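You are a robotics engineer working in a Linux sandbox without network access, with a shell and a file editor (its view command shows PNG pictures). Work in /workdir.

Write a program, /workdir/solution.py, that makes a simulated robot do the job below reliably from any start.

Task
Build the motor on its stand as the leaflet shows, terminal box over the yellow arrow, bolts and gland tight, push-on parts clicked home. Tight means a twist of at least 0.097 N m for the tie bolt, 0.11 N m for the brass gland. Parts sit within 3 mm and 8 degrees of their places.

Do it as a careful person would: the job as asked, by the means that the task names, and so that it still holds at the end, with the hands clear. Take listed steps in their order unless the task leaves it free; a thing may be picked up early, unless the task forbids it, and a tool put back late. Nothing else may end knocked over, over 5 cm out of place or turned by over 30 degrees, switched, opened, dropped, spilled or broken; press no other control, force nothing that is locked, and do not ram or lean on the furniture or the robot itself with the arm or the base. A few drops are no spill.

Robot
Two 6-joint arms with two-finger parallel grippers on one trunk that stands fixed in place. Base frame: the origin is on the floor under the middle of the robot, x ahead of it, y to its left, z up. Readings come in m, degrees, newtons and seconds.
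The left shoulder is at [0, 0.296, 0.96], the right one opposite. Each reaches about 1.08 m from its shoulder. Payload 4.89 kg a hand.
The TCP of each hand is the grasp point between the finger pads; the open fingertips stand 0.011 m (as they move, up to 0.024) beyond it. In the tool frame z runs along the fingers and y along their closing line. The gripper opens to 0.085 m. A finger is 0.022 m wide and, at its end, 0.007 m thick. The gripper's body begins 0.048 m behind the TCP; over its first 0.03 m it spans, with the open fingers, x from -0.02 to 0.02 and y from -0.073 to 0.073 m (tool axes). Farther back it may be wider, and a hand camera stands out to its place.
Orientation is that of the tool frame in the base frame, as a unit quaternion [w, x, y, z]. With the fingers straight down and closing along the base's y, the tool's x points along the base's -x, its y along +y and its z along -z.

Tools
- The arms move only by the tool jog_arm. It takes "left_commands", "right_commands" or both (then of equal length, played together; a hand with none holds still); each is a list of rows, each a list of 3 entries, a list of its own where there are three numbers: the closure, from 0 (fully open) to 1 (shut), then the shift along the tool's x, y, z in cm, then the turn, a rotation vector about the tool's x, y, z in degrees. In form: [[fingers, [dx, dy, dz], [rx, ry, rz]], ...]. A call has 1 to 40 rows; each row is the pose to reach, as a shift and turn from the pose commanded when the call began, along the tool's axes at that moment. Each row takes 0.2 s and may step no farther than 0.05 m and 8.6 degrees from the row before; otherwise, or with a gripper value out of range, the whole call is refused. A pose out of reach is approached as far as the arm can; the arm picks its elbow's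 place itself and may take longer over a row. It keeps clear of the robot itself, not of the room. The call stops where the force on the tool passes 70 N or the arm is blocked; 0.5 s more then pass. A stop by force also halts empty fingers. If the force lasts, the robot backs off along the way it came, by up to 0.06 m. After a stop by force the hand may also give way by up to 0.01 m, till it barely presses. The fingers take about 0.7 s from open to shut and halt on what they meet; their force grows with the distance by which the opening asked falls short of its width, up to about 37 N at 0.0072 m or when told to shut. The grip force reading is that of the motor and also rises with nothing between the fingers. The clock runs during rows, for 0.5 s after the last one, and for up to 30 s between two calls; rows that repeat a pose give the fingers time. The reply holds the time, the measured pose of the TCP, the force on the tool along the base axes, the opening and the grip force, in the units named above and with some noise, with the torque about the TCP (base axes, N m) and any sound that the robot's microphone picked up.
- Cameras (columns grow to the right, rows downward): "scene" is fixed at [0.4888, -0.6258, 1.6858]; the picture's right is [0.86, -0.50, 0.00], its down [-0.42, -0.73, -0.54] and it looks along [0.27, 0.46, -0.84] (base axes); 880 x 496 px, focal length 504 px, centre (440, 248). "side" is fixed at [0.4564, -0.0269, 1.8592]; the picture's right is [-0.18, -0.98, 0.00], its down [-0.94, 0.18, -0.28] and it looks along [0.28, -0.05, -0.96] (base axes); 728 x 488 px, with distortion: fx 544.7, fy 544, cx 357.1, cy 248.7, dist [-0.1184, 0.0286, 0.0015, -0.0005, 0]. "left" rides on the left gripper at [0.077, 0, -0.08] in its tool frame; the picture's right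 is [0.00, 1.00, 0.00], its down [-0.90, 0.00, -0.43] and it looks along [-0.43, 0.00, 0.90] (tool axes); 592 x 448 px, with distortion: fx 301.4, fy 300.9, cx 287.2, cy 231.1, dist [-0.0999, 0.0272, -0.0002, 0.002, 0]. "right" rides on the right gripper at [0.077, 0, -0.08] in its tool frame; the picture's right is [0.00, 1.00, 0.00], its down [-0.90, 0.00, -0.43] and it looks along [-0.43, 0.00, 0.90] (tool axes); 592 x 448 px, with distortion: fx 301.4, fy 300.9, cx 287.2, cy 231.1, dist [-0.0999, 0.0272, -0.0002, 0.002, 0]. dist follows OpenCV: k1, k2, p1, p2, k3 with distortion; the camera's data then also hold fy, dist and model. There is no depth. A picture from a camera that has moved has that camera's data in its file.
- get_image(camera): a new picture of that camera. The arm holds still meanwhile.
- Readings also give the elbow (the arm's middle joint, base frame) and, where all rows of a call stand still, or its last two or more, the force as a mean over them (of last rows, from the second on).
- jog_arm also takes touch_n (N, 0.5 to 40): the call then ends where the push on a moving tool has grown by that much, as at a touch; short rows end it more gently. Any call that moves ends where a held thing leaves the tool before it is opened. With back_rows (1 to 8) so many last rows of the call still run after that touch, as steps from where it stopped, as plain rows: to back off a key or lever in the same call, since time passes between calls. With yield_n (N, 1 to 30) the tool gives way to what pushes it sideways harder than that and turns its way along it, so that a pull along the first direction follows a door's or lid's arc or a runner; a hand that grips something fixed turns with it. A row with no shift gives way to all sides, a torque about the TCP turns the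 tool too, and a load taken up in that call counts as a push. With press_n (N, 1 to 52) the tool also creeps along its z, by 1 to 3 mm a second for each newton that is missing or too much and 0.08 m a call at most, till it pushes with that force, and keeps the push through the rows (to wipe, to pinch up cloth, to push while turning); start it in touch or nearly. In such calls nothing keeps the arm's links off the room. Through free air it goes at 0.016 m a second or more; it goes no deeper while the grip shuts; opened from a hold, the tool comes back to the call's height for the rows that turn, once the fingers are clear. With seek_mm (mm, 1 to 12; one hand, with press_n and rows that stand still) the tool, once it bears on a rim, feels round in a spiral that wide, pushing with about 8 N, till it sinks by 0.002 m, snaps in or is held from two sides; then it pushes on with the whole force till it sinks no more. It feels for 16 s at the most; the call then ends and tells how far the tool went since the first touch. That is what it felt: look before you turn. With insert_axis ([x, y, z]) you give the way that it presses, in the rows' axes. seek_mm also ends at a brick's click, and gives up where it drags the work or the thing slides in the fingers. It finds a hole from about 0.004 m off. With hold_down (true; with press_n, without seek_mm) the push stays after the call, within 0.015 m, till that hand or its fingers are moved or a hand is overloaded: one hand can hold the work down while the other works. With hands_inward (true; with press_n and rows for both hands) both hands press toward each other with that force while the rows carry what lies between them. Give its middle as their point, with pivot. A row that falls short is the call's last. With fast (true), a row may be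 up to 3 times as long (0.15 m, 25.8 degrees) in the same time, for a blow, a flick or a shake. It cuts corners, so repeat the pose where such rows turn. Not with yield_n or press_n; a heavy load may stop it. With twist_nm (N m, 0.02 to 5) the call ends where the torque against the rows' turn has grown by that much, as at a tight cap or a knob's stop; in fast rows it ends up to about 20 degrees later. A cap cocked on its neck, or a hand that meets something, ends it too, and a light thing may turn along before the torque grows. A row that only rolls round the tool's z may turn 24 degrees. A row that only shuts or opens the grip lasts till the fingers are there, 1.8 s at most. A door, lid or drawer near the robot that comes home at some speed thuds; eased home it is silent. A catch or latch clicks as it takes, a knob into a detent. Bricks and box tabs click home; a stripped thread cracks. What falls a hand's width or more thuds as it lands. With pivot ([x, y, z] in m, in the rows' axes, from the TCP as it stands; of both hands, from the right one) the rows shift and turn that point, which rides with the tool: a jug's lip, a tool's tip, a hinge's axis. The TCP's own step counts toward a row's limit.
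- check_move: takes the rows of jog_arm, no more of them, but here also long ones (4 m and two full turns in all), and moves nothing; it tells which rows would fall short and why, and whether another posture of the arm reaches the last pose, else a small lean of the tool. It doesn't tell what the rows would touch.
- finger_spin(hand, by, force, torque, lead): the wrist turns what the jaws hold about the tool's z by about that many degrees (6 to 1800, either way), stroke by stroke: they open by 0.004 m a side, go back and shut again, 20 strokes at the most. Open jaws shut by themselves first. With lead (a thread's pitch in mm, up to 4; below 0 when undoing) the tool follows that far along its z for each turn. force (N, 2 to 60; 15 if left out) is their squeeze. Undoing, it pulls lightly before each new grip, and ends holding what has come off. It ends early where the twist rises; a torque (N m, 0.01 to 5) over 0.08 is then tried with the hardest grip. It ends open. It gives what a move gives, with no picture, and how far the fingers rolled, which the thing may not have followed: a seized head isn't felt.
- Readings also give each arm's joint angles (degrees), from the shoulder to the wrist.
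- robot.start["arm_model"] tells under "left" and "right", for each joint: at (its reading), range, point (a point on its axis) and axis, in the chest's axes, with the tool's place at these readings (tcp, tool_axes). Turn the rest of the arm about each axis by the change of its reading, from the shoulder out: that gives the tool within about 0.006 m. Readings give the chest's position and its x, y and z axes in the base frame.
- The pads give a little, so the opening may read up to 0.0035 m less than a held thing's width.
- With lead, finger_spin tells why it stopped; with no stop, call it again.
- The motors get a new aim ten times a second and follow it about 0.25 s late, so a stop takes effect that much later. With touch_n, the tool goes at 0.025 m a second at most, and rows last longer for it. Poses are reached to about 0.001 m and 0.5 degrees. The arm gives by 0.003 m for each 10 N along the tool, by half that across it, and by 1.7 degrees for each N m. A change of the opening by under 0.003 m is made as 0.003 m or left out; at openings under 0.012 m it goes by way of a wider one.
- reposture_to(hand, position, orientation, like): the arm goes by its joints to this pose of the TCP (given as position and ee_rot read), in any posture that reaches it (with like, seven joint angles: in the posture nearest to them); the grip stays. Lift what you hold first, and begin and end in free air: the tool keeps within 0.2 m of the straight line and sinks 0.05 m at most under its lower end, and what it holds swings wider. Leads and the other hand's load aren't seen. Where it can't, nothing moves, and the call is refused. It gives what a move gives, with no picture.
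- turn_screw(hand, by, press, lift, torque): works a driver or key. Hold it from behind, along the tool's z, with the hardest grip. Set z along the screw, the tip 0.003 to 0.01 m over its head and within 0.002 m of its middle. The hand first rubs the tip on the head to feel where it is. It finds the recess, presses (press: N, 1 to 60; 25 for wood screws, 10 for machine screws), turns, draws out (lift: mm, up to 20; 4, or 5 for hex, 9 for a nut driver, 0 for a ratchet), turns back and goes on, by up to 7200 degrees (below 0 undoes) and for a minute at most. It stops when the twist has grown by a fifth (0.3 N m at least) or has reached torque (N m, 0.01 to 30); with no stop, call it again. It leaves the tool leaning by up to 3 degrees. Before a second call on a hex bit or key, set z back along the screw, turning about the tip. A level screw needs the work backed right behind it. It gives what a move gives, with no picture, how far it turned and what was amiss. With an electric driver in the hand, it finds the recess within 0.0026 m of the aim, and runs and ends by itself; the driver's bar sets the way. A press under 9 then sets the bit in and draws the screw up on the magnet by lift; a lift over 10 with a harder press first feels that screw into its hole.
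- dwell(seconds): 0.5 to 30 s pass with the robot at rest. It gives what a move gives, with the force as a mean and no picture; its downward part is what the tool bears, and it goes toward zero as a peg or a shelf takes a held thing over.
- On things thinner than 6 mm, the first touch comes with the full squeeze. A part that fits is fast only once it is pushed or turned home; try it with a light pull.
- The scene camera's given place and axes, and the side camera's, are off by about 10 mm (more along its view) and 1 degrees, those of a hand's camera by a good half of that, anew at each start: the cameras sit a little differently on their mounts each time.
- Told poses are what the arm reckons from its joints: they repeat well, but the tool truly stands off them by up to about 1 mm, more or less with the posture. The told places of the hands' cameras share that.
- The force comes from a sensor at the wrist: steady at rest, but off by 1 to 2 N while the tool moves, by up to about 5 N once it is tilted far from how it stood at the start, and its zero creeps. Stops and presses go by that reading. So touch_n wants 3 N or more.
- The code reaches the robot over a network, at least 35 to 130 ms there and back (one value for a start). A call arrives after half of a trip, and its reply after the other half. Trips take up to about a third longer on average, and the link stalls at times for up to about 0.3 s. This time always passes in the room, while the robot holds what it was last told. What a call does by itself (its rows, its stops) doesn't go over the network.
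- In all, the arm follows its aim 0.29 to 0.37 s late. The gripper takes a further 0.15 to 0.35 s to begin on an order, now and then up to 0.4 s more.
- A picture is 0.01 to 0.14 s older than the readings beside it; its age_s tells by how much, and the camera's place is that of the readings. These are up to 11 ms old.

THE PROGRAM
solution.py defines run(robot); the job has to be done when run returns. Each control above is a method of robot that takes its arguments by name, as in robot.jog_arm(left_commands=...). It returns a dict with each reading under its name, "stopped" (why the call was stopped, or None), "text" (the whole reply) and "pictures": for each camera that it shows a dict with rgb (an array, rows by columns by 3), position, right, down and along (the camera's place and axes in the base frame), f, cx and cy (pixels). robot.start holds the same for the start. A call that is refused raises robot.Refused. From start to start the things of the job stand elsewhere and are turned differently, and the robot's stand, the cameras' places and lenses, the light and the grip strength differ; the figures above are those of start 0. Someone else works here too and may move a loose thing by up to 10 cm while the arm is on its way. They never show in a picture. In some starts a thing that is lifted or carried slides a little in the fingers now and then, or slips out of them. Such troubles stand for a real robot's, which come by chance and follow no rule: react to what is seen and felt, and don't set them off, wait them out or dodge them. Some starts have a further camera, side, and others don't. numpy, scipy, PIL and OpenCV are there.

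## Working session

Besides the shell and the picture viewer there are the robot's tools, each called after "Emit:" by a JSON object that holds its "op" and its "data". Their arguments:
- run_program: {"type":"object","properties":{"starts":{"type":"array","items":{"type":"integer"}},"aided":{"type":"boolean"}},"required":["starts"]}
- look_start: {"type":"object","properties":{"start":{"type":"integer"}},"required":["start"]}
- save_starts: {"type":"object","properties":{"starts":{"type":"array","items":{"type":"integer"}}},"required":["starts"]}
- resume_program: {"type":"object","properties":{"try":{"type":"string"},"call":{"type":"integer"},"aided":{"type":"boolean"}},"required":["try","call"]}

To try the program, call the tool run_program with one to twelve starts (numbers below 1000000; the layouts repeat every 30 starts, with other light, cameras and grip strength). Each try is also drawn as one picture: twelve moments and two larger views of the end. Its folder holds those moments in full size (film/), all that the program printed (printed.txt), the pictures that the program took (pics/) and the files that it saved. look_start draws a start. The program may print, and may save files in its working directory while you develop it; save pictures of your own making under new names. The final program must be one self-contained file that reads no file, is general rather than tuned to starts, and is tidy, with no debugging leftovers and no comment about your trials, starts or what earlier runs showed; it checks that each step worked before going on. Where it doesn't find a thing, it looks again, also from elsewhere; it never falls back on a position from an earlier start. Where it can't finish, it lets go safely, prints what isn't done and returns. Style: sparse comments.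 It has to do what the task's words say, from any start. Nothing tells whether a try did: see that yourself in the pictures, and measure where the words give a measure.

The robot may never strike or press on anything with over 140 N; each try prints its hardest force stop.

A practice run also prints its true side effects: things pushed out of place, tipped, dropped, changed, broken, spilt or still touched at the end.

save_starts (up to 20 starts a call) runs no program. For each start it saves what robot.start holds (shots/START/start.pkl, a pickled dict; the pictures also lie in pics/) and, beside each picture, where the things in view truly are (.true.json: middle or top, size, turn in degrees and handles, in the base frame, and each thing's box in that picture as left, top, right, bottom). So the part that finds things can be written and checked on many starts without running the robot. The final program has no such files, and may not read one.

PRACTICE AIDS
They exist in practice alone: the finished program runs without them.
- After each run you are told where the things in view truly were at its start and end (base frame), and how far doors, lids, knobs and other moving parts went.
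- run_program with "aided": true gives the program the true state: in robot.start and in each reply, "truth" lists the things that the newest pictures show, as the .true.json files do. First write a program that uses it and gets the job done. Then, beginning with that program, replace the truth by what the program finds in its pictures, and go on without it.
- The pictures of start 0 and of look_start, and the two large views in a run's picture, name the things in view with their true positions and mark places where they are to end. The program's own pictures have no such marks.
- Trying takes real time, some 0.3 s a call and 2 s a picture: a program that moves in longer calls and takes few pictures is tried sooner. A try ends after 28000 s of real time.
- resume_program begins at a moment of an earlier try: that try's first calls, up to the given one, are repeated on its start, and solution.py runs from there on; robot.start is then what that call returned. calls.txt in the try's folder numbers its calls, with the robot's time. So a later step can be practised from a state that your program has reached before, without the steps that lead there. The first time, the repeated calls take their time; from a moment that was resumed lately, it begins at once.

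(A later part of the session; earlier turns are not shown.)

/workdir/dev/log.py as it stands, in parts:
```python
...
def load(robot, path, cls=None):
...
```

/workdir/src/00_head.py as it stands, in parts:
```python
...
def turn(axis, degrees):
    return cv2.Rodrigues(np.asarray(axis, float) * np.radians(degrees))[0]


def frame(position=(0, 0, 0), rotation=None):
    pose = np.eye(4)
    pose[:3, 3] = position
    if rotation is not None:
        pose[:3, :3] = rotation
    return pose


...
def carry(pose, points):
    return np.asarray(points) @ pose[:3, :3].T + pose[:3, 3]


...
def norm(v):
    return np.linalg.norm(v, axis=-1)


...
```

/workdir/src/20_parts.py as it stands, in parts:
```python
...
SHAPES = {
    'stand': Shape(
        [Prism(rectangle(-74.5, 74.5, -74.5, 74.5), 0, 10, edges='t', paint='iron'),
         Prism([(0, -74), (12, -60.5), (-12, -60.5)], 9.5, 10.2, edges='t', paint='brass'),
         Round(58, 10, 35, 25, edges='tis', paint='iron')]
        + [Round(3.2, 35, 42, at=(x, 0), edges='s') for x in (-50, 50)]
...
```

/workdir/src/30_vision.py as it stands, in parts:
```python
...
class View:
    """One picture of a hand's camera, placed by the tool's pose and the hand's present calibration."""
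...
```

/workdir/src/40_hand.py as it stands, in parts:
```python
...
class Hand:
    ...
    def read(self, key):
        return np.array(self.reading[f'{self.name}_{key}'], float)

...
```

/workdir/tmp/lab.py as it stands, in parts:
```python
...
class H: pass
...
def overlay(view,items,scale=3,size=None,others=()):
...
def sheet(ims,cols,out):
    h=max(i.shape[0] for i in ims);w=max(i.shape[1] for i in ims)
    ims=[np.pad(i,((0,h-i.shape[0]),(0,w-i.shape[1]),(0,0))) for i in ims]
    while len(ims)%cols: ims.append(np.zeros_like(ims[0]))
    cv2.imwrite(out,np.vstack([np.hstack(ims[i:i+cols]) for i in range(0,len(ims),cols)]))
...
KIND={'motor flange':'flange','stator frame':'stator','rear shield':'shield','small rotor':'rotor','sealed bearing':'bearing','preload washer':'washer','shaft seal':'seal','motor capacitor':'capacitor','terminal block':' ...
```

Emit:
{"op": "run_program", "data": {"starts": [17,2], "aided": true}}

```text
start 17: the program ran to its end; ended at 2969 s after 1003 calls; force stops 0; side effects: none; picture: runs/024_start17/film.png
truly, at the start (base frame, m): motor flange middle [0.73, 0.379, 0.735], turned 180.0 degrees; stator frame middle [0.921, 0.374, 0.765], turned -158.0 degrees; rear shield middle [0.722, 0.547, 0.738], turned 30.0 degrees; small rotor middle [0.657, 0.133, 0.813], turned -43.0 degrees; sealed bearing middle [0.658, 0.019, 0.752], turned -90.0 degrees; sealed bearing middle [0.658, -0.041, 0.752], turned -90.0 degrees; preload washer middle [0.658, -0.101, 0.749], turned -90.0 degrees; shaft seal middle [0.658, -0.156, 0.751], turned -90.0 degrees; motor capacitor middle [0.717, -0.312, 0.753], turned 3.0 degrees; terminal block middle [0.777, -0.18, 0.752], turned -67.0 degrees; tie bolt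 middle [0.843, -0.06, 0.784], turned -90.0 degrees; tie bolt middle [0.843, -0.108, 0.784], turned -90.0 degrees; tie bolt middle [0.843, -0.156, 0.784], turned -90.0 degrees; tie bolt middle [0.843, -0.204, 0.784], turned -90.0 degrees; brass gland middle [0.805, -0.112, 0.745], turned -62.0 degrees; terminal box lid middle [0.922, 0.006, 0.736], turned 168.0 degrees
truly, at the end (base frame, m): motor flange middle [0.82, 0.15, 0.77], turned -180.0 degrees; stator frame middle [0.798, 0.169, 0.808], turned -90.0 degrees; rear shield middle [0.82, 0.15, 0.856], turned 0.0 degrees; small rotor middle [0.82, 0.15, 0.825], turned -47.0 degrees; sealed bearing middle [0.82, 0.15, 0.778], turned -70.0 degrees; sealed bearing middle [0.82, 0.15, 0.853], turned -22.0 degrees; preload washer middle [0.82, 0.15, 0.86], turned -67.0 degrees; shaft seal middle [0.658, -0.156, 0.751], turned -90.0 degrees; motor capacitor middle [0.82, 0.224, 0.804], turned -31.0 degrees; terminal block middle [0.739, 0.15, 0.811], turned -90.0 degrees; tie bolt middle [0.856, 0.115, 0.819], turned 172.0 degrees; tie bolt middle [0.785, 0.185, 0.819], turned -118.0 degrees; tie bolt middle [0.856, 0.185, 0.819], turned 179.0 degrees; tie bolt middle [0.785, 0.115, 0.819], turned -135.0 degrees; brass gland middle [0.739, 0.108, 0.828], turned 158.0 degrees; terminal box lid middle [0.681, 0.348, 0.736], turned 74.0 degrees
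Trouble: the first bolt is not tight.
Trouble: the second bolt is not tight.
Trouble: the third bolt is not tight.
Trouble: the fourth bolt is not tight.
Trouble: the capacitor does not go in.
Trouble: the lid does not go in.
Trouble: the lid does not go in.
Trouble: the lid does not go in.
Trouble: the lid slipped out of the fingers.
Trouble: there is no way to move the lid.
Trouble: there is no way to move the lid.
Trouble: there is no way to move the lid.
Trouble: there is no way to move the lid.
Stopped, as there is no way to move the lid. Not done: lid, seal, fan, collar, cowl.

start 2: the program ran to its end; ended at 1569 s after 562 calls; force stops 0; side effects: none; picture: runs/024_start2/film.png
truly, at the start (base frame, m): motor flange middle [0.814, 0.276, 0.735], turned -21.0 degrees; stator frame middle [1.004, 0.255, 0.765], turned 80.0 degrees; rear shield middle [0.721, 0.441, 0.738], turned -104.0 degrees; small rotor middle [0.778, 0.056, 0.813], turned -155.0 degrees; sealed bearing middle [0.727, -0.095, 0.752], turned -91.0 degrees; sealed bearing middle [0.726, -0.155, 0.752], turned -91.0 degrees; preload washer middle [0.726, -0.215, 0.749], turned -91.0 degrees; shaft seal middle [0.725, -0.27, 0.751], turned -91.0 degrees; motor capacitor middle [0.704, 0.04, 0.753], turned -129.0 degrees; terminal block middle [0.729, -0.314, 0.752], turned -92.0 degrees; tie bolt middle [0.911, -0.177, 0.784], turned -91.0 degrees; tie bolt middle [0.911, -0.225, 0.784], turned -91.0 degrees; tie bolt middle [0.91, -0.273, 0.784], turned -91.0 degrees; tie bolt middle [0.909, -0.321, 0.784], turned -91.0 degrees; brass gland middle [0.844, -0.08, 0.745], turned 179.0 degrees; terminal box lid middle [0.699, -0.428, 0.736], turned 152.0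 degrees
truly, at the end (base frame, m): motor flange middle [0.87, 0.05, 0.77], turned 0.0 degrees; stator frame middle [0.848, 0.07, 0.808], turned -90.0 degrees; rear shield middle [0.87, 0.05, 0.856], turned 180.0 degrees; small rotor middle [0.87, 0.05, 0.825], turned -135.0 degrees; sealed bearing middle [0.87, 0.05, 0.778], turned -67.0 degrees; sealed bearing middle [0.87, 0.05, 0.853], turned -37.0 degrees; preload washer middle [0.87, 0.05, 0.86], turned -71.0 degrees; shaft seal middle [0.725, -0.27, 0.751], turned -91.0 degrees; motor capacitor middle [0.704, 0.04, 0.753], turned -129.0 degrees; terminal block middle [0.729, -0.314, 0.752], turned -92.0 degrees; tie bolt middle [0.905, 0.015, 0.824], turned -3.0 degrees; tie bolt middle [0.911, -0.225, 0.784], turned -91.0 degrees; tie bolt middle [0.91, -0.273, 0.784], turned -91.0 degrees; tie bolt middle [0.909, -0.321, 0.784], turned -91.0 degrees; brass gland middle [0.844, -0.08, 0.745], turned 179.0 degrees; terminal box lid middle [0.699, -0.428, 0.736], turned 152.0 degrees
Trouble: there is no way to move the washer.
Trouble: there is no way to move the washer.
Trouble: the first bolt is not tight.
Trouble: the first bolt is not tight.
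Trouble: the first bolt is not tight.
Trouble: the first bolt is not tight.
Trouble: the first bolt is not tight.
Trouble: the first bolt is not tight.
Trouble: the first bolt is not tight.
Trouble: the first bolt is not tight.
Stopped, as the first bolt is not tight. Not done: first bolt, second bolt, third bolt, fourth bolt, capacitor, block, gland, lid, seal, fan, collar, cowl.
```

```bash
cd /workdir; cat > nt.sh <<'E'
#!/bin/bash
# notes of the newest run of a start: nt.sh START [regex] [width]
grep -E "${2:-#|heard}" $(ls -d /workdir/runs/*_start$1 | tail -1)/log.txt | grep -v '# saved' | sed -E 's/  +/ /g; s/jog_arm //; s/, .insert_axis.: \[[^]]*\]//; s/ true \[[^]]*\]//; s/\[ /[/g; s/ \]/]/g; s/^ # //; s/est-true/e/' | cut -c1-${3:-200}
E
chmod +x nt.sh; ./nt.sh 17 '# (grip|guide|seated|TROUBLE|plan|confirm|search|screwed)|heard' 170 | head -130
```

```text
search tray 1.12 pics 10,11,12 no truth
search stand 1.15 pics 10,11,12 no truth
search flange 1.15 pics 10,11,12 e [0.3 -1.4 -0.] tilt 0.0/0 yaw -0.3/180.0 [0. 20.]
search cowl 1.15 pics 10,11,12 no truth
search stator 1.14 pics 10,11,12 e [1.3 -0.3 -0.] tilt 0.0/0 yaw -157.5/-158.0 [0. 80.]
search shield 1.19 pics 10,11,12 e [0.3 -0.9 -0.3] tilt 0.0/0 yaw 30.0/30.0 [0. 26.]
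search fan 1.28 pics 10,11,12 no truth
search block 1.23 pics 10,11,12 e [0.4 -1. 0.2] tilt 0.5/0 yaw 113.2/-67.0 [10. 44.]
search lid 1.31 pics 10,11,12 e [1.1 -1.1 -0.1] tilt 0.9/0 yaw 168.3/168.0 [0. 22.]
search gland 1.03 pics 10,11,12 e [-0.3 -1.4 -0.3] tilt 86.8/90 yaw -66.2/-62.0 [10. 30.]
search capacitor 1.13 pics 10,11,12 e [0.2 -0.2 -0.8] tilt 0.1/0 yaw 0.0/3.0 [0. 56.]
search rotor 0.93 pics 10,11,12 e [0.5 -1.7 0.3] tilt 0.1/0 yaw -0.0/-43.0 [0. 175.]
plan flange left 0.01 lean 0 width 42 8.0 8.0 direct [820.5 148.3 760.]
confirm flange 1.25 pics 13,14 e [-0.2 -1.1 -0.] tilt 0.0/0 yaw -0.5/180.0 [0. 20.]
plan flange left 0.01 lean 0 width 42 8.0 8.0 direct [820.5 148.3 760.]
grip flange 1.06 turned 0.57 [0.4 -0.2 -0.3] pics 15 e [1. -0.1 -0.3] tilt 0.3/0 yaw 89.1/180.0 [24. 44.]
grip flange 1.06 turned 0.14 [-0.1 -0.1 0.] pics 17 e [0.2 -0.6 -0.] tilt 0.1/0 yaw 90.1/-179.0 [67. 88.]
guide stand 0.81 879.41 [-0.1 0.9 0.] pics 16,17 no truth
seated flange 1.19 [-0. 0.8 -0.6] pics 18,19 e [0.4 -0.9 -0.6] tilt 0.5/0 yaw 90.3/-180.0 [35. 55.]
plan bearing left 5.45 lean 0 width 32 8.0 8.0 direct [820.5 148.7 777.1]
confirm bearing 1.15 pics 20,21 e [-0.4 -0.3 -0.4] tilt 0.2/0 yaw -0.1/-90.0 [22. 32.]
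plan bearing left 5.45 lean 0 width 32 8.0 8.0 direct [820.5 148.7 777.1]
grip bearing 1.17 turned 0.64 [0.4 -0.1 -0.7] pics 22 e [-0.2 -1. -1.2] tilt 0.9/0 yaw -30.0/-90.0 [47. 57.]
grip bearing 1.18 turned 0.68 [0.4 -0. -0.4] pics 24 e [0.4 -1.1 -0.8] tilt 0.9/1 yaw -14.8/-72.0 [81. 91.]
guide flange 0.85 2145.99 [-0.1 0.6 0.] pics 23,24 e [0.4 -0.7 0.] tilt 0.0/0 yaw 90.7/-180.0 [35. 55.]
seated bearing 1.25 [-0.1 0.3 -0.1] pics 25,26 e [0.3 -1. -0.5] tilt 0.6/0 yaw -14.7/-71.0 [48. 58.]
plan stator left 0.48 lean 0 width 34 8.0 8.0 direct [820.5 148.7 768.]
confirm stator 1.04 pics 27,28 e [0.7 -0.3 0.] tilt 0.0/0 yaw -157.8/-158.0 [0. 80.]
plan stator left 0.48 lean 0 width 34 8.0 8.0 direct [820.5 148.7 768.]
grip stator 0.88 turned 0.7 [-1.4 -0.2 0.6] pics 29 e [-0.7 -0.3 0.6] tilt 0.4/0 yaw -157.3/-157.0 [24. 104.]
grip stator 0.89 turned 0.28 [-0.2 0.2 -0.2] pics 31 e [-0.7 -1.6 0.9] tilt 0.2/1 yaw -89.6/-90.0 [74. 158.]
guide flange 0.84 1057.48 [0.1 0.7 0.] pics 30,31 e [0.6 -0.6 0.] tilt 0.0/0 yaw 90.1/-180.0 [35. 55.]
grip stator 0.89 turned 0.05 [0. -0. -0.1] pics 32 e [0.1 -1. 0.8] tilt 0.3/1 yaw -89.6/-90.0 [47. 130.]
seated stator 1.03 [0.1 1.4 -0.3] pics 33,34 e [-0.1 0.2 0.2] tilt 1.1/0 yaw -89.4/-90.0 [43. 123.]
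plan rotor left 0.05 lean 0 width 10 8.0 8.0 direct [820.5 149.4 737.6]
confirm rotor 0.91 pics 35,36 e [0.7 -1.1 -2.3] tilt 0.2/0 yaw -0.0/-43.0 [0. 175.]
plan rotor left 0.05 lean 0 width 10 8.0 8.0 direct [820.5 149.4 737.6]
grip rotor 0.95 turned 1.61 [1.6 -0.5 0.4] pics 37 e [0.2 -0.4 -0.1] tilt 1.7/0 yaw -14.9/-43.0 [25. 200.]
grip rotor 0.95 turned 0.6 [1.8 0.4 0.] pics 39 e [-0.2 -0.8 0.7] tilt 0.4/0 yaw -14.5/-45.0 [100. 276.]
guide stator 0.82 1949.87 [-0.7 0.1 0.] pics 38,39 e [-0.1 -0.4 0.] tilt 0.0/0 yaw -90.1/-90.0 [43. 123.]
seated rotor 0.82 [0.5 -0.2 0.2] pics 40,41 e [1. -0.8 0.3] tilt 0.2/0 yaw -14.4/-45.0 [13. 188.]
plan second bearing left 1.09 lean 0 width 32 8.0 8.0 direct [820.8 149.3 847.6]
confirm second bearing 1.18 pics 42,43 e [-0.2 -0.3 -1.1] tilt 0.9/0 yaw -0.2/-90.0 [22. 32.]
plan second bearing left 1.02 lean 0 width 32 8.0 8.0 direct [820.8 149.3 847.6]
grip second bearing 1.18 turned 0.41 [0. -0.2 -0.7] pics 44 e [-0.5 -0.4 -1.] tilt 0.5/0 yaw -75.1/-90.0 [47. 57.]
grip second bearing 1.18 turned 0.49 [0.2 -0.1 -0.3] pics 46 e [1.2 -0.8 -0.5] tilt 0.7/1 yaw -14.4/-29.0 [213. 224.]
guide rotor 0.63 522.93 [0.4 0.1 0.] pics 45,46 e [1.2 -0.6 0.1] tilt 0.0/0 yaw -14.4/-45.0 [13. 188.]
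seated second bearing 1.17 [-0.1 0. 0.4] pics 47,48 e [-0.3 -0.7 -0.] tilt 0.4/0 yaw -14.4/-29.0 [123. 133.]
plan washer left 3.52 lean 0 width 30 8.0 8.0 direct [820.8 149.3 859.6]
confirm washer 1.17 pics 49,50 e [0. -0.3 0.3] tilt 2.3/0 yaw -0.1/-90.0 [22. 26.]
plan washer left 3.52 lean 0 width 30 8.0 8.0 direct [820.8 149.3 859.6]
grip washer 1.15 turned 0.35 [0.1 -0.1 -0.2] pics 51 e [0.3 -0.3 -1.1] tilt 0.3/1 yaw -30.0/-90.0 [46. 51.]
grip washer 1.13 turned 0.41 [0.4 -0.2 -0.4] pics 53 e [1. -0.5 -1.] tilt 0.5/0 yaw -14.4/-74.0 [213. 217.]
guide rotor 0.59 445.81 [0.7 -0.1 0.] pics 52,53 e [1.5 -0.8 0.1] tilt 0.0/0 yaw -14.4/-45.0 [13. 188.]
seated washer 1.15 [-0.3 0. 0.5] pics 54,55 e [0.5 -0.7 0.1] tilt 0.2/0 yaw -14.4/-74.0 [133. 137.]
plan shield left 1.22 lean 0 width 42 8.0 8.0 direct [820.8 149.3 843.]
confirm shield 1.13 pics 56,57 e [-0.1 -0.5 -0.3] tilt 0.0/0 yaw 30.4/30.0 [0. 26.]
plan shield left 1.22 lean 0 width 42 8.0 8.0 direct [820.8 149.3 843.]
grip shield 0.93 turned 0.93 [0.1 0.3 -0.1] pics 58 e [0.2 -0.6 0.] tilt 0.8/0 yaw 29.9/30.0 [25. 51.]
grip shield 0.95 turned 0.95 [0.1 -0.2 -1.1] pics 60 e [0.5 -0.2 0.] tilt 0.6/0 yaw -0.4/-2.0 [212. 238.]
guide rotor 0.59 234.92 [0.6 0.1 0.] pics 59,60 e [0.4 -0.6 0.1] tilt 0.0/0 yaw -14.4/-45.0 [13. 188.]
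grip shield 0.99 turned 1.23 [0.4 -0.1 -0.1] pics 61 e [0.7 -0.6 0.2] tilt 1.5/1 yaw 0.5/-2.0 [122. 149.]
seated shield 1.07 [-0.2 0.3 -0.1] pics 62,63 e [0.5 -0.4 -0.3] tilt 0.7/0 yaw -0.7/-1.0 [118. 144.]
plan first bolt left 1.43 lean 8 width 13 8.0 8.0 direct [855.6 113.7 776.]
confirm first bolt 0.93 pics 64,65 e [0.2 -0.6 -1.4] tilt 1.0/0 yaw 91.0/-90.0 [10. 109.]
plan first bolt left 1.15 lean 8 width 13 8.0 8.0 direct [855.6 113.7 776.]
grip first bolt 1.12 turned 2.36 [0.8 -0.6 -5.1] pics 66 e [3.9 -1.9 -4.9] tilt 2.1/0 yaw 30.5/-90.0 [75. 174.]
grip first bolt 1.05 turned 0.12 [0.2 -0.2 -0.1] pics 68 e [3.9 -2.6 -4.4] tilt 0.5/2 yaw 29.3/-91.0 [159. 258.]
guide shield 0.79 658.5 [-0.1 0.3 0.] pics 67,68 e [0.6 -0.2 -0.2] tilt 0.0/0 yaw -1.5/-1.0 [118. 144.]
seated first bolt 0.92 [-2.5 1.8 -1.2] pics 69,70 e [-2.9 2.8 -1.6] tilt 1.6/7 yaw 27.7/-91.0 [51. 152.]
screwed False 45.32 e [-0.6 0.6 -0.2] tilt 0.0/0 yaw 27.7/135.0 [46. 145.]
TROUBLE the first bolt is not tight
seated first bolt 0.97 [-0.3 -0. -4.8] pics 71,72 e [0.6 -0.4 0.7] tilt 0.4/0 yaw 15.5/135.0 [46. 145.]
screwed True 44.53 e [0.5 -0.3 0.] tilt 0.0/0 yaw 15.5/171.0 [45. 144.]
plan second bolt left 2.45 lean 15 width 13 8.0 8.0 direct [785.8 185.3 776.]
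confirm second bolt 0.88 pics 73,74 e [0.7 -1. -2.3] tilt 1.3/0 yaw 88.9/-90.0 [10. 109.]
plan second bolt left 2.18 lean 15 width 13 8.0 8.0 direct [785.8 185.3 776.]
grip second bolt 1.15 turned 2.48 [0.7 0.2 -4.1] pics 75 e [3.8 -2.7 -3.9] tilt 2.4/0 yaw 29.0/-90.0 [74. 174.]
grip second bolt 1.08 turned 0.1 [0.1 -0.1 -0.] pics 77 e [4. -2.1 -4.2] tilt 0.3/2 yaw 29.2/-90.0 [158. 257.]
guide shield 0.71 693.8 [-0.7 -0.4 0.] pics 76,77 e [-0. 0. -0.2] tilt 0.0/0 yaw -0.6/0.0 [118. 144.]
seated second bolt 0.94 [-1.1 -0.3 -0.7] pics 78,79 e [0.9 -0.1 -0.2] tilt 0.3/0 yaw 18.6/-102.0 [51. 150.]
screwed False 45.26 e [1.3 0.1 -1.2] tilt 0.0/0 yaw 18.6/-37.0 [46. 145.]
TROUBLE the second bolt is not tight
seated second bolt 1.1 [-1.1 -0.2 -4.6] pics 80,81 e [1.5 0.2 -0.1] tilt 1.1/0 yaw 22.9/-37.0 [46. 145.]
screwed True 43.96 e [0.3 -0.9 -0.5] tilt 0.0/0 yaw 22.9/-119.0 [45. 144.]
plan third bolt left 5.95 lean 22 width 13 8.0 8.0 direct [856.5 184.4 776.]
confirm third bolt 0.92 pics 82,83 e [-0. -0.1 -1.9] tilt 2.2/0 yaw 86.6/-90.0 [10. 109.]
plan third bolt left 5.7 lean 22 width 13 8.0 8.0 direct [856.5 184.4 776.]
grip third bolt 1.1 turned 2.4 [0.4 0.5 -2.9] pics 84 e [2.8 -2.1 -3.2] tilt 2.3/0 yaw 26.6/-94.0 [75. 174.]
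grip third bolt 0.98 turned 0.34 [-0.1 -0.6 -0.1] pics 86 e [-0.2 -4.2 -3.1] tilt 0.4/3 yaw -30.5/-151.0 [158. 258.]
guide shield 0.73 667.66 [-0.9 -0.1 0.] pics 85,86 e [-0.2 -0.7 -0.2] tilt 0.0/0 yaw -0.5/0.0 [118. 144.]
seated third bolt 0.91 [-0.9 -0.1 -0.5] pics 87,88 e [0.9 -1.6 -0.] tilt 0.4/0 yaw -29.4/-151.0 [51. 150.]
screwed False 44.47 e [0. -0.6 -1.] tilt 0.0/0 yaw -29.4/25.0 [45. 144.]
TROUBLE the third bolt is not tight
seated third bolt 0.9 [-0.5 0.5 -6.1] pics 89,90 e [1.1 0. -0.6] tilt 1.5/0 yaw -35.4/25.0 [45. 144.]
screwed True 43.96 e [0.2 -0.4 -0.5] tilt 0.0/0 yaw -35.4/178.0 [45. 144.]
plan fourth bolt right 1.25 lean 8 width 13 8.0 8.0 direct [784.9 114.5 776.]
confirm fourth bolt 0.83 pics 91,92 e [0.4 -0.4 -2.4] tilt 1.0/0 yaw 153.8/-90.0 [10. 109.]
plan fourth bolt right 1.29 lean 8 width 13 8.0 8.0 direct [784.9 114.5 776.]
grip fourth bolt 0.82 turned 0.72 [-0.4 -0.1 0.1] pics 93 e [0.2 -0.2 0.2] tilt 0.6/0 yaw 94.0/-87.0 [74. 174.]
grip fourth bolt 1.04 turned 1.38 [1.5 0.8 -5.1] pics 95 e [2.6 1.7 -3.9] tilt 1.3/1 yaw 89.3/-91.0 [153. 253.]
guide shield 0.69 563.21 [-0.8 -0.1 0.] pics 94,95 e [-0.1 -0.6 -0.2] tilt 0.0/0 yaw -0.5/0.0 [118. 144.]
seated fourth bolt 0.92 [-0.1 0.1 -0.4] pics 96,97 e [0.1 -0.5 0.1] tilt 0.4/0 yaw 80.3/-100.0 [51. 150.]
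screwed False 44.46 e [0.9 -0.4 -1.] tilt 0.0/0 yaw 80.3/75.0 [45. 144.]
TROUBLE the fourth bolt is not tight
seated fourth bolt 1.0 [-0.1 -0.5 -6.3] pics 98,99 e [1.4 -1.3 -0.8] tilt 0.9/0 yaw 73.5/75.0 [45. 144.]
screwed True 43.87 e [0.9 -0.7 -0.6] tilt 0.0/0 yaw 73.5/-136.0 [45. 144.]
plan capacitor left 4.82 lean 22 width 30 8.0 8.0 direct [819.7 223.4 772.]
confirm capacitor 1.25 pics 100,101 e [0.2 -0.7 -1.4] tilt 0.6/0 yaw 0.0/3.0 [0. 56.]
plan capacitor left 4.83 lean 22 width 30 8.0 8.0 direct [819.7 223.4 772.]
grip capacitor 0.97 turned 0.21 [0.4 -0.4 -0.8] pics 102 e [0.6 -1.7 -0.4] tilt 0.4/0 yaw -44.9/3.0 [25. 81.]
grip capacitor 0.95 turned 0.26 [0.1 0.4 0.1] pics 104 e [-0.2 -1.6 -1.] tilt 0.4/0 yaw -89.0/-41.0 [102. 159.]
guide stator 0.68 1129.74 [-1.5 -0.1 0.] pics 103,104 e [0.1 -0.6 -0.] tilt 0.0/0 yaw -90.4/-90.0 [43. 123.]
grip capacitor 0.58 turned 0.29 [-0.2 0.1 0.] pics 105 e [0.4 -1.3 -0.6] tilt 0.3/0 yaw -90.4/-43.0 [51. 107.]
grip capacitor 0.59 turned 0.19 [-0. 0.2 0.1] pics 106 e [0.5 -0.9 -0.6] tilt 0.8/1 yaw -90.3/-43.0 [51. 107.]
grip capacitor 0.66 turned 0.28 [-0. -0. -0.1] pics 107 e [-0.2 -1.6 -0.8] tilt 0.5/0 yaw -89.3/-42.0 [51. 107.]
grip capacitor 0.94 turned 0.09 [-0.1 0.4 0.2] pics 109 e [-0.3 -1.7 -1.] tilt 0.3/0 yaw -89.3/-35.0 [103. 159.]
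guide stator 0.69 1118.03 [-1.3 -0.3 0.] pics 108,109 e [-0.6 -0.8 0.] tilt 0.0/0 yaw -90.4/-90.0 [43. 123.]
grip capacitor 0.64 turned 0.1 [0. 0.2 0.1] pics 110 e [0.5 -1.7 -0.5] tilt 0.3/0 yaw -90.3/-36.0 [51. 107.]
grip capacitor 0.66 turned 0.37 [0. -0.5 -0.1] pics 111 e [0. -1.8 -0.3] tilt 1.1/1 yaw -90.0/-36.0 [51. 108.]
grip capacitor 0.58 turned 0.17 [-0.1 0.1 0.] pics 112 e [-0.5 -1. -0.5] tilt 0.2/0 yaw -88.9/-34.0 [51. 107.]
grip capacitor 0.92 turned 0.05 [0.1 0.1 0.1] pics 114 e [-0.4 -1.9 -0.8] tilt 0.2/0 yaw -89.2/-35.0 [103. 159.]
guide stator 0.67 1110.97 [-1.6 -0.5 0.] pics 113,114 e [0.1 -0. 0.] tilt 0.0/0 yaw -90.3/-90.0 [43. 123.]
grip capacitor 0.64 turned 0.13 [-0.1 0.1 0.] pics 115 e [0.2 -1.4 -0.6] tilt 0.2/0 yaw -90.2/-36.0 [51. 107.]
grip capacitor 0.59 turned 0.09 [-0.1 -0.1 -0.] pics 116 e [-0.2 -1.3 -0.5] tilt 0.5/1 yaw -90.0/-35.0 [51. 107.]
grip capacitor 0.55 turned 0.2 [-0.1 0. 0.] pics 117 e [-0.5 -1.1 -0.4] tilt 0.6/0 yaw -88.6/-34.0 [51. 107.]
TROUBLE the capacitor does not go in
plan capacitor left 1.14 lean 8 width 30 8.0 8.0 direct [819.7 223.4 772.]
confirm capacitor 1.31 pics 118,119 e [0.9 -0.5 -1.1] tilt 0.6/0 yaw -15.1/40.0 [0. 56.]
plan capacitor left 1.14 lean 8 width 30 8.0 8.0 direct [819.7 223.4 772.]
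```

```bash
cd /workdir; ./nt.sh 17 '# (touch|push|eased|DONE)|heard' 170 | sed -E 's/ e \[.*(\[[0-9. ]*\])$/ \1/' | tr '\n' ';' | sed 's/DONE/\nDONE/g'; echo; ./nt.sh 17 'finger_spin' 330 | head -8;  ./nt.sh 17 'finger_spin' 330 | tail -2
```

```text
touch flange 34.35;push 12 34.25 False [35. 55.];push 24 34.25 False [35. 55.];push 36 34.35 False [35. 55.];push 46 34.25 False [35. 55.];eased 34.35;
DONE 1;touch bearing 46.93;push 12 46.93 False [48. 58.];push 24 46.93 False [48. 58.];push 36 46.83 False [48. 58.];push 46 46.83 False [48. 58.];eased 46.93;
DONE 2;
DONE 3;
DONE 4;touch second bearing 122.03;push 12 122.03 False [123. 133.];push 24 122.03 False [123. 133.];push 36 121.94 False [123. 133.];push 46 122.04 False [123. 133.];eased 122.13;
DONE 5;touch washer 132.63;push 12 132.63 False [133. 137.];push 24 132.54 False [133. 137.];push 36 132.54 False [133. 137.];push 46 132.44 False [133. 137.];eased 132.63;
DONE 6;touch shield 117.78;push 12 117.68 False [118. 144.];push 24 117.68 False [118. 144.];push 36 117.68 False [118. 144.];push 46 117.68 False [118. 144.];eased 117.58;
DONE 7;
DONE 8;
DONE 9;
DONE 10;
DONE 11;touch capacitor 49.96;push 12 49.96 False [51. 107.];push 24 49.86 False [51. 107.];push 36 49.86 False [51. 107.];push 46 49.86 False [51. 107.];eased 49.96;
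DONE 12;touch block 67.56;push 12 67.56 False [69. 103.];push 24 67.46 False [69. 103.];push 36 67.46 False [69. 103.];push 46 67.36 False [69. 103.];eased 67.56;
DONE 13;
DONE 14;
333 758s finger_spin l {'hand': 'left', 'by': np.float64(1320.222714439462), 'torque': 0.14, 'lead': 1.0} p [855.5 113.8 885.] F [-0.8 0.4 -0.3] o 20.0 g 0 fingers rolled: 1020.0 | strokes: 7
334 818s finger_spin l {'hand': 'left', 'by': np.float64(1320.222714439462), 'torque': 0.14, 'lead': 1.0} p [854.5 113.8 882.4] F [-0.3 0.2 -0.3] o 20.0 g 0 fingers rolled: 900.0 | strokes: 6
352 893s finger_spin l {'hand': 'left', 'by': np.float64(674.0187154438103), 'torque': 0.14, 'lead': 1.0} p [855. 113.7 884.3] F [-1. 0.1 -0.4] o 20.0 g 0 the twist at the wrist rose to the torque asked for fingers rolled: 301.0 | strokes: 5
394 1042s finger_spin l {'hand': 'left', 'by': np.float64(1395.8267728745247), 'torque': 0.14, 'lead': 1.0} p [784.7 185.3 886.5] F [-0.6 0.2 -0.1] o 20.0 g 0 fingers rolled: 1010.0 | strokes: 7
395 1104s finger_spin l {'hand': 'left', 'by': np.float64(1395.8267728745247), 'torque': 0.14, 'lead': 1.0} p [783.8 186. 885.2] F [-2.5 2.1 1.5] o 39.5 g 0 fingers rolled: 726.0 | strokes: 6
416 1187s finger_spin l {'hand': 'left', 'by': np.float64(694.9003536904697), 'torque': 0.14, 'lead': 1.0} p [784.6 185.2 884.5] F [-0.7 0.5 0.] o 20.0 g 0 the twist at the wrist rose to the torque asked for fingers rolled: 416.0 | strokes: 5
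464 1356s finger_spin l {'hand': 'left', 'by': np.float64(1437.042924693538), 'torque': 0.14, 'lead': 1.0} p [856. 185.2 887.] F [-0.4 0.2 -0.4] o 22.1 g 0 fingers rolled: 1100.0 | strokes: 7
465 1416s finger_spin l {'hand': 'left', 'by': np.float64(1437.042924693538), 'torque': 0.14, 'lead': 1.0} p [855.9 185. 884.8] F [0.1 -0.3 -0.1] o 20.0 g 0 fingers rolled: 900.0 | strokes: 6
769 2442s finger_spin l {'hand': 'left', 'by': np.float64(1049.9999999999966), 'torque': 0.15, 'lead': 1.5} p [738.7 107.7 850.3] F [-0.6 -0.4 0.3] o 33.5 g 0 fingers rolled: 1050.0 | strokes: 7
770 2455s finger_spin l {'hand': 'left', 'by': np.float64(1049.9999999999966), 'torque': 0.15, 'lead': 1.5} p [738.6 107.5 850.3] F [-0.5 -0.4 -0.4] o 29.6 g 0 the twist at the wrist rose to the torque asked for fingers rolled: 29.0 | strokes: 2
```

```bash
cd /workdir; ./nt.sh 17 '# (grip|guide|seated|TROUBLE|plan|confirm|search|screwed|pressed|sought)|heard' 170 | awk '/plan block/{p=1} p' | head -75
```

```text
plan block right 3.6 lean 8 width 32 8.0 8.0 direct [740.5 148.5 794.]
confirm block 1.31 pics 128,129 e [0.9 -0.2 -1.3] tilt 2.0/0 yaw 113.7/-67.0 [10. 44.]
plan block right 3.6 lean 8 width 32 8.0 8.0 direct [740.5 148.5 794.]
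grip block 1.17 turned 0.56 [0.2 0.1 -0.6] pics 130 e [1.5 0.5 -0.7] tilt 0.4/0 yaw 113.7/-67.0 [35. 69.]
grip block 1.03 turned 1.7 [-1. -0.2 0.2] pics 132 e [0.2 -0.5 -0.7] tilt 1.5/0 yaw 91.1/-89.0 [117. 151.]
guide stator 0.56 1235.17 [-1.1 -0.3 0.] pics 131,132 e [-0.5 -0.9 -0.] tilt 0.0/0 yaw -90.2/-90.0 [43. 123.]
pressed -0.31
seated block 1.22 [-1. 1. -0.] pics 133,134 e [0.6 -0.5 0.1] tilt 1.3/0 yaw 89.8/-90.0 [69. 103.]
plan gland left 23.9 lean 38 width 23 8.0 8.0 direct [741. 108.5 817.]
confirm gland 1.01 pics 135,136 e [-0.4 -1.2 0.5] tilt 89.2/90 yaw -63.0/-62.0 [10. 30.]
plan gland left 23.93 lean 38 width 23 8.0 8.0 direct [741. 108.5 817.]
grip gland 1.0 turned 1.66 [-0.3 -0. 0.3] pics 137 e [-0.9 -0.9 -0.1] tilt 91.8/90 yaw 117.0/-62.0 [34. 54.]
grip gland 0.95 turned 0.31 [0. -0.3 0.2] pics 139 e [-0. -0.5 1.4] tilt 0.6/2 yaw -29.2/151.0 [115. 147.]
guide stator 0.76 862.9 [-1.2 -0.6 0.] pics 138,139 e [-0.7 -1.2 -0.] tilt 0.0/0 yaw -89.8/-90.0 [43. 123.]
pressed 0.59
seated gland 0.83 [-1.6 -0.9 0.] pics 140,141 e [0.4 -0.3 0.5] tilt 0.5/0 yaw -30.7/150.0 [92. 123.]
screwed True 86.16 e [1.2 0.1 -1.3] tilt 0.0/0 yaw -30.7/158.0 [87. 118.]
plan lid right 21.03 lean 15 width 44 8.0 8.0 direct [740.5 148.5 822.]
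confirm lid 1.32 pics 142,143 e [0.8 0. -1.] tilt 0.7/0 yaw 168.2/168.0 [0. 22.]
plan lid right 21.02 lean 15 width 44 8.0 8.0 direct [740.5 148.5 822.]
grip lid 1.17 turned 1.3 [0.4 2.4 -2.1] pics 144 e [0.5 2.2 -1.8] tilt 1.2/0 yaw 168.7/168.0 [25. 47.]
grip lid 1.16 turned 0.24 [-0. -0.4 0.] pics 146 e [2.1 -0.7 -2.] tilt 0.4/1 yaw 90.2/90.0 [130. 153.]
guide stator 0.51 1181.86 [-1.2 0.1 0.] pics 145,146 e [-0.5 -0.4 0.] tilt 0.0/0 yaw -90.2/-90.0 [43. 123.]
pressed -9.35
grip lid 1.15 turned 1.14 [0.5 -0.1 0.3] pics 148 e [1.9 -0.8 -1.6] tilt 1.3/0 yaw 90.7/90.0 [130. 153.]
guide stator 0.55 1159.67 [-1.1 -0.7 0.] pics 147,148 e [-0.4 -1.1 -0.] tilt 0.0/0 yaw -90.5/-90.0 [43. 123.]
pressed -10.01
grip lid 1.14 turned 2.35 [0.6 -0.1 0.6] pics 150 e [2.5 -0.1 -1.5] tilt 2.1/0 yaw 90.6/91.0 [131. 154.]
guide stator 0.54 1153.12 [-0.9 0.2 0.] pics 149,150 e [-0.3 -0.3 -0.] tilt 0.0/0 yaw -90.2/-90.0 [43. 123.]
pressed -11.01
TROUBLE the lid does not go in
plan lid left 16.61 lean 0 width 44 8.0 4.0 direct [740.5 148.5 822.]
confirm lid 1.34 pics 151,152 e [0.5 -0.1 0.5] tilt 0.6/0 yaw 120.3/120.0 [0. 22.]
plan lid left 16.61 lean 0 width 44 8.0 4.0 direct [740.5 148.5 822.]
grip lid 1.19 turned 0.45 [0.5 0.3 -0.8] pics 153 e [0.8 0.2 -0.5] tilt 0.6/0 yaw 120.4/120.0 [25. 47.]
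grip lid 1.17 turned 0.49 [0.4 0. -0.5] pics 155 e [0.9 0. -1.2] tilt 0.6/1 yaw 90.7/90.0 [129. 151.]
guide stator 0.69 907.9 [-0.9 -0.5 0.] pics 154,155 e [-0.3 -1.1 -0.] tilt 0.0/0 yaw -90.0/-90.0 [43. 123.]
pressed -5.87
grip lid 1.19 turned 0.04 [0.1 -0. -0.3] pics 157 e [0.7 -0.6 -1.3] tilt 0.1/1 yaw 90.7/90.0 [129. 152.]
guide stator 0.71 899.74 [-1. -0.4 0.] pics 156,157 e [-0.4 -1. 0.] tilt 0.0/0 yaw -90.0/-90.0 [43. 123.]
pressed -7.95
grip lid 1.24 turned 0.07 [0.1 -0. -0.2] pics 159 e [1.5 -0.3 -1.7] tilt 0.3/1 yaw 90.6/90.0 [130. 152.]
guide stator 0.64 909.91 [-0.7 0.2 0.] pics 158,159 e [-0.2 -0.4 0.] tilt 0.0/0 yaw -89.9/-90.0 [43. 123.]
pressed -6.62
TROUBLE the lid does not go in
plan lid left 16.51 lean 0 width 44 8.0 4.0 direct [740.5 148.5 822.]
confirm lid 1.37 pics 160,161 e [0.5 -0.1 0.3] tilt 1.1/0 yaw 89.9/90.0 [0. 22.]
plan lid left 16.51 lean 0 width 44 8.0 4.0 direct [740.5 148.5 822.]
grip lid 1.15 turned 1.56 [0.4 -0.1 -1.] pics 162 e [0.7 0.2 -1.4] tilt 1.7/0 yaw 90.0/90.0 [24. 47.]
grip lid 1.19 turned 2.98 [0.7 0. -0.4] pics 164 e [0.5 -0. -1.7] tilt 3.2/2 yaw 91.1/91.0 [128. 151.]
guide stator 0.67 883.61 [-0.9 -0.5 0.] pics 163,164 e [-0.4 -1.1 0.] tilt 0.0/0 yaw -90.0/-90.0 [43. 123.]
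pressed -7.19
grip lid 1.19 turned 0.42 [0.2 0. -0.1] pics 166 e [1. -0.4 -1.3] tilt 0.7/4 yaw 90.5/90.0 [128. 153.]
guide stator 0.68 839.99 [-1. -0.1 0.] pics 165,166 e [-0.4 -0.6 -0.] tilt 0.0/0 yaw -90.0/-90.0 [43. 123.]
pressed -7.48
grip lid 1.21 turned 0.1 [0. -0. -0.] pics 168 e [0.2 0. -1.5] tilt 0.3/5 yaw 91.0/91.0 [129. 154.]
guide stator 0.69 823.09 [-1. -0.1 0.] pics 167,168 e [-0.5 -0.7 0.] tilt 0.0/0 yaw -90.0/-90.0 [43. 123.]
pressed -7.3
TROUBLE the lid does not go in
plan lid left 16.51 lean 0 width 44 8.0 4.0 direct [740.5 148.5 822.]
confirm lid 1.38 pics 169,170 e [0.2 -1. -0.1] tilt 0.6/0 yaw 90.2/90.0 [0. 22.]
plan lid left 16.51 lean 0 width 44 8.0 4.0 direct [740.5 148.5 822.]
grip lid 1.2 turned 1.81 [0.7 -0. -1.1] pics 171 e [0.9 -0.1 -0.8] tilt 1.9/0 yaw 90.2/90.0 [25. 47.]
grip lid 1.18 turned 0.34 [0.3 0. -0.4] pics 173 e [0.5 0.1 -1.] tilt 0.6/2 yaw 90.9/91.0 [129. 152.]
guide stator 0.65 869.45 [-0.9 -0. 0.] pics 172,173 e [-0.3 -0.7 -0.] tilt 0.0/0 yaw -89.9/-90.0 [43. 123.]
pressed -8.22
grip lid 1.21 turned 0.21 [0.1 0.1 -0.1] pics 175 e [1. 0. -1.4] tilt 0.2/2 yaw 90.8/91.0 [129. 153.]
guide stator 0.68 850.74 [-0.8 0.1 0.] pics 174,175 e [-0.3 -0.5 0.] tilt 0.0/0 yaw -90.0/-90.0 [43. 123.]
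TROUBLE the lid slipped out of the fingers
seated lid 0.34 [-3.2 -2.7 10.6] pics 176,177 e [56.4 -202.2 97.6] tilt 6.2/180 yaw 90.2/74.0 [0. 22.]
search lid 1.2 pics 178,179,180 e [-0.2 0.3 -1.4] tilt 177.9/180 yaw -106.5/74.0 [0. 22.]
plan lid left inf lean 90 width 22 8.0 8.0 direct [740.5 148.5 812.]
TROUBLE there is no way to move the lid
search lid 0.95 pics 181,182,183 e [1. -0.5 -5.5] tilt 177.6/180 yaw -106.3/74.0 [0. 22.]
plan lid left inf lean 90 width 22 8.0 8.0 direct [740.5 148.5 812.]
```

```bash
cd /workdir; grep -B9 -A3 "slipped" runs/024_start17/log.txt | cut -c1-250; ./nt.sh 2 '# (seated|TROUBLE|plan|confirm|screwed|pressed|sought)|heard|finger_spin' 200 | awk '/plan washer/{p=1} p' | head -42
```

```text
955 image left 174
956 2852s jog_arm l 10  p [741.7 148.  894.2] F [-0.2  0.3  0.3] o 43.9 g 37  
957 image left 175
   # held 1.21 1.21 0.50 0.55 0.61 0.89 1.12 0.57 0.47 0.51
   # grip lid 1.21 turned 0.21 [ 0.1  0.1 -0.1] pics 175 est-true [ 1.   0.  -1.4] tilt 0.2/2 yaw 90.8/91.0 true [740. 148. 866.] [129. 153.]
   # guide stator 0.68 850.74 [-0.8  0.1  0. ] pics 174,175 est-true [-0.3 -0.5  0. ] tilt 0.0/0 yaw -90.0/-90.0 true [798. 169. 808.] [ 43. 123.]
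958 2855s jog_arm l 9  p [740.5 149.5 874.9] F [-0.5 -0.1  0.1] o 43.9 g 37  
959 2857s jog_arm l 9  p [740.7 149.8 875.6] F [-0.8 -0.7  0.4] o 43.9 g 36  
960 2859s jog_arm l 9  p [741.3 151.1 879.1] F [-1.  -0.8  0.2] o 32.8 g 0 row 6 (left hand): the held thing left the tool; the commanded pose is now the measured one 
   # TROUBLE the lid slipped out of the fingers
961 2861s jog_arm l 5  p [712.9 148.5 911.9] F [ 0.6 -0.6  0. ] o 0.0 g 30  
962 image left 176
963 2863s jog_arm l 7  p [823.8 147.8 952.8] F [-0.1 -0.3 -0.1] o 0.0 g 30  
plan washer left 5.29 lean 8 width 30 8.0 8.0 direct [869.9 49.1 862.1]
confirm washer 1.22 pics 60,61 e [-0.5 -1.4 -2.] tilt 170.2/0 yaw 179.5/-91.0 [22. 26.]
plan washer left inf lean 170 width 30 8.0 8.0 direct [869.9 49.1 857.6]
TROUBLE there is no way to move the washer
confirm seal 1.16 pics 62,63,64 e [-0. 0.1 -0.3] tilt 3.6/0 yaw -0.9/-91.0 [22. 30.]
confirm block 1.08 pics 62,63,64 e [-0.6 -0. 1.] tilt 0.9/0 yaw 88.6/-92.0 [10. 44.]
plan washer left 5.64 lean 8 width 30 8.0 8.0 direct [869.9 49.1 862.1]
confirm washer 1.21 pics 65,66 e [-0.8 -0.9 -0.4] tilt 170.8/0 yaw -180.0/-91.0 [22. 26.]
plan washer left inf lean 171 width 30 8.0 8.0 direct [869.9 49.1 857.6]
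TROUBLE there is no way to move the washer
confirm seal 1.15 pics 67,68,69 e [0.1 -0.1 -0.7] tilt 4.3/0 yaw -0.9/-91.0 [22. 30.]
confirm block 1.01 pics 67,68,69 e [-0.4 -0.4 0.7] tilt 0.5/0 yaw 88.4/-92.0 [10. 44.]
plan washer left 5.59 lean 7 width 30 8.0 8.0 direct [869.9 49.1 862.1]
confirm washer 1.21 pics 70,71 e [-0.5 -1. -1.2] tilt 7.6/0 yaw 0.5/-91.0 [22. 26.]
plan washer left 5.82 lean 15 width 30 8.0 8.0 direct [869.9 49.1 862.1]
pressed 0.46
seated washer 1.15 [-0.1 0.1 0.9] pics 75,76 e [-0.2 -0.8 0.5] tilt 0.1/0 yaw -14.6/-74.0 [133. 137.]
plan shield left 2.05 lean 8 width 42 8.0 8.0 direct [869.9 49.1 843.]
confirm shield 1.04 pics 77,78 e [0.3 -0.8 -0.2] tilt 0.0/0 yaw 76.0/-104.0 [0. 26.]
plan shield left 2.05 lean 8 width 42 8.0 8.0 direct [869.9 49.1 843.]
pressed 1.47
seated shield 1.05 [-0. -0.7 -0.1] pics 82,83 e [-0.1 -0.6 -0.3] tilt 0.4/0 yaw 0.7/-179.0 [118. 144.]
plan first bolt right 10.83 lean 15 width 13 8.0 4.0 direct [905.7 13.8 778.]
confirm first bolt 0.77 pics 84,85 e [5.6 -0.6 -2.7] tilt 5.0/0 yaw 86.9/-91.0 [10. 109.]
plan first bolt right 11.52 lean 20 width 13 8.0 4.0 direct [905.7 13.8 778.]
pressed 77.6
pressed 77.6
sought 72.73
pressed 72.73
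sought 64.29
pressed 64.19
sought -5.89
pressed 74.7
pressed 74.7
sought -2.94
seated first bolt 0.74 [-0.3 0.1 -0.4] pics 95,96 e [0.5 -0.1 0.1] tilt 0.2/0 yaw 94.6/-83.0 [51. 150.]
423 1133s finger_spin l {'hand': 'left', 'by': np.float64(1459.7851223434006), 'torque': 0.14, 'lead': 1.0} p [905.6 19.2 899.] F [-0.8 0.3 0.6] o 0.0 g 22 the grip shut on nothing fingers rolled: 123
424 1135s finger_spin l {'hand': 'left', 'by': np.float64(1459.7851223434006), 'torque': 0.14, 'lead': 1.0} p [905.6 19.3 899.] F [-1.1 -0.1 0.5] o 0.0 g 22 the jaws are shut, and hold nothing fingers
screwed False 54.1 e [0.5 -0.1 3.6] tilt 0.0/0 yaw 94.6/126.0 [51. 150.]
TROUBLE the first bolt is not tight
seated first bolt 0.73 [-0.7 -0.2 -1.3] pics 97,98 e [0.4 -0.4 -0.8] tilt 0.5/0 yaw 64.7/126.0 [51. 150.]
441 1190s finger_spin l {'hand': 'left', 'by': np.float64(1293.9646792847286), 'torque': 0.14, 'lead': 1.0} p [901.5 13.4 890.8] F [7.9 -3.7 3.1] o 18.8 g 0 the twist at the wrist rose to the torque a
```

```bash
cd /workdir; cat >> tmp/lab.py <<'E'
def records(run):
    run=sorted(glob.glob(f'/workdir/runs/*{run}'))[-1]; out=[]
    with open(run+'/records.pkl','rb') as f:
        try:
            while 1: r=pickle.load(f); r['run']=run; out.append(r)
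        except EOFError: pass
    return out
@functools.cache
def picfiles(run): return sorted([f for f in glob.glob(run+'/pics/*.png') if not f.split('/')[-1].startswith('000')],key=lambda f:int(f.split('/')[-1].split('_')[0]))
def picture(run,k):
    f=picfiles(run)[k-1]; p=json.load(open(f[:-3]+'json')); p['rgb']=cv2.imread(f)[...,::-1].copy(); return p
@functools.lru_cache(4)
def colours(run,name):
    return np.load(pickle.load(open(sorted(glob.glob(run+'/state*.pkl'))[0],'rb'))['big'])[name]
def rviews(r):
    out=[]
    for d in r['views']:
        h=H(); h.opening=d['opening']; h.pose=d['tool']; h.load=None; h.mount=d['mount']; h.name=d['hand']; h.colours=colours(r['run'],h.name)
        v=View(picture(r['run'],d['number']),h); v.number=d['number']
        if d['held'] and r['tag']=='grip': v.held=[(SHAPES[r['kind']],d['held'][0])]
        out.append(v)
    return out
def rothers(r): return [(SHAPES[n.split()[-1]],p) for n,p in r['things'].items()]
def rtruth(r):
    T=[t for t in r['truth'] if KIND.get(t['name'])==r['kind']]
    c=carry(r['pose'] if r['pose'] is not None else r['before'],SHAPES[r['kind']].middle)
    return min(T,key=lambda t:norm(t['centre']-c)) if T else None
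E
cat > tmp/b1.py <<'E'
exec(open('tmp/lab.py').read())
R=[r for r in records('024_start17') if r['kind']=='bolt']
ims=[]
for r in R[:4]:
    t=rtruth(r); print(r['tag'],t)
    for v in rviews(r)[-1:]:
        v.held=[]
        true=frame(np.array(t['centre'])-SHAPES['bolt'].middle+(0,-0.0007,0),turn(Z,t['yaw']))
        for pose in (true,r['pose']):
            ims.append(overlay(v,[(SHAPES['bolt'],pose)],size=380,others=rothers(r)))
sheet(ims,4,'tmp/a.png')
E
python tmp/b1.py; grep -B1 "grip .* bolt" runs/024_start17/log.txt | grep held
```

```text
confirm {'name': 'tie bolt', 'centre': [0.843, -0.06, 0.784], 'size': [0.015, 0.013, 0.099], 'yaw': -90.0, 'tilt': 0, 'foot_top_z': [0.735, 0.834]}
grip {'name': 'tie bolt', 'centre': [0.843, -0.061, 0.849], 'size': [0.015, 0.013, 0.099], 'yaw': -90.0, 'tilt': 0, 'foot_top_z': [0.8, 0.899]}
grip {'name': 'tie bolt', 'centre': [0.853, 0.116, 0.933], 'size': [0.015, 0.013, 0.099], 'yaw': -91.0, 'tilt': 2, 'foot_top_z': [0.884, 0.983]}
seated {'name': 'tie bolt', 'centre': [0.857, 0.112, 0.826], 'size': [0.015, 0.013, 0.099], 'yaw': -91.0, 'tilt': 7, 'foot_top_z': [0.776, 0.877]}
   # held 1.01 1.12 0.43 0.46 0.75 0.97 0.88 0.51 0.52 0.53
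   # held 1.05 1.00 0.59 0.63 0.51 0.78 0.67 0.24 0.18 0.08
   # held 1.04 1.15 0.40 0.65 0.74 0.86 0.89 0.61 0.59 0.57
   # held 1.08 1.02 0.56 0.50 0.74 0.83 0.41 0.38 0.31 0.19
   # held 1.00 1.10 0.43 0.61 0.37 0.96 0.70 0.64 0.53 0.39
   # held 0.98 0.91 0.61 0.53 0.52 0.84 0.40 0.37 0.43 0.36
   # held 0.82 0.78 0.34 0.45 0.47 0.65 0.67 0.45 0.38 0.23
   # held 0.95 1.04 0.23 0.50 0.26 0.91 0.56 0.32 0.35 0.09
```

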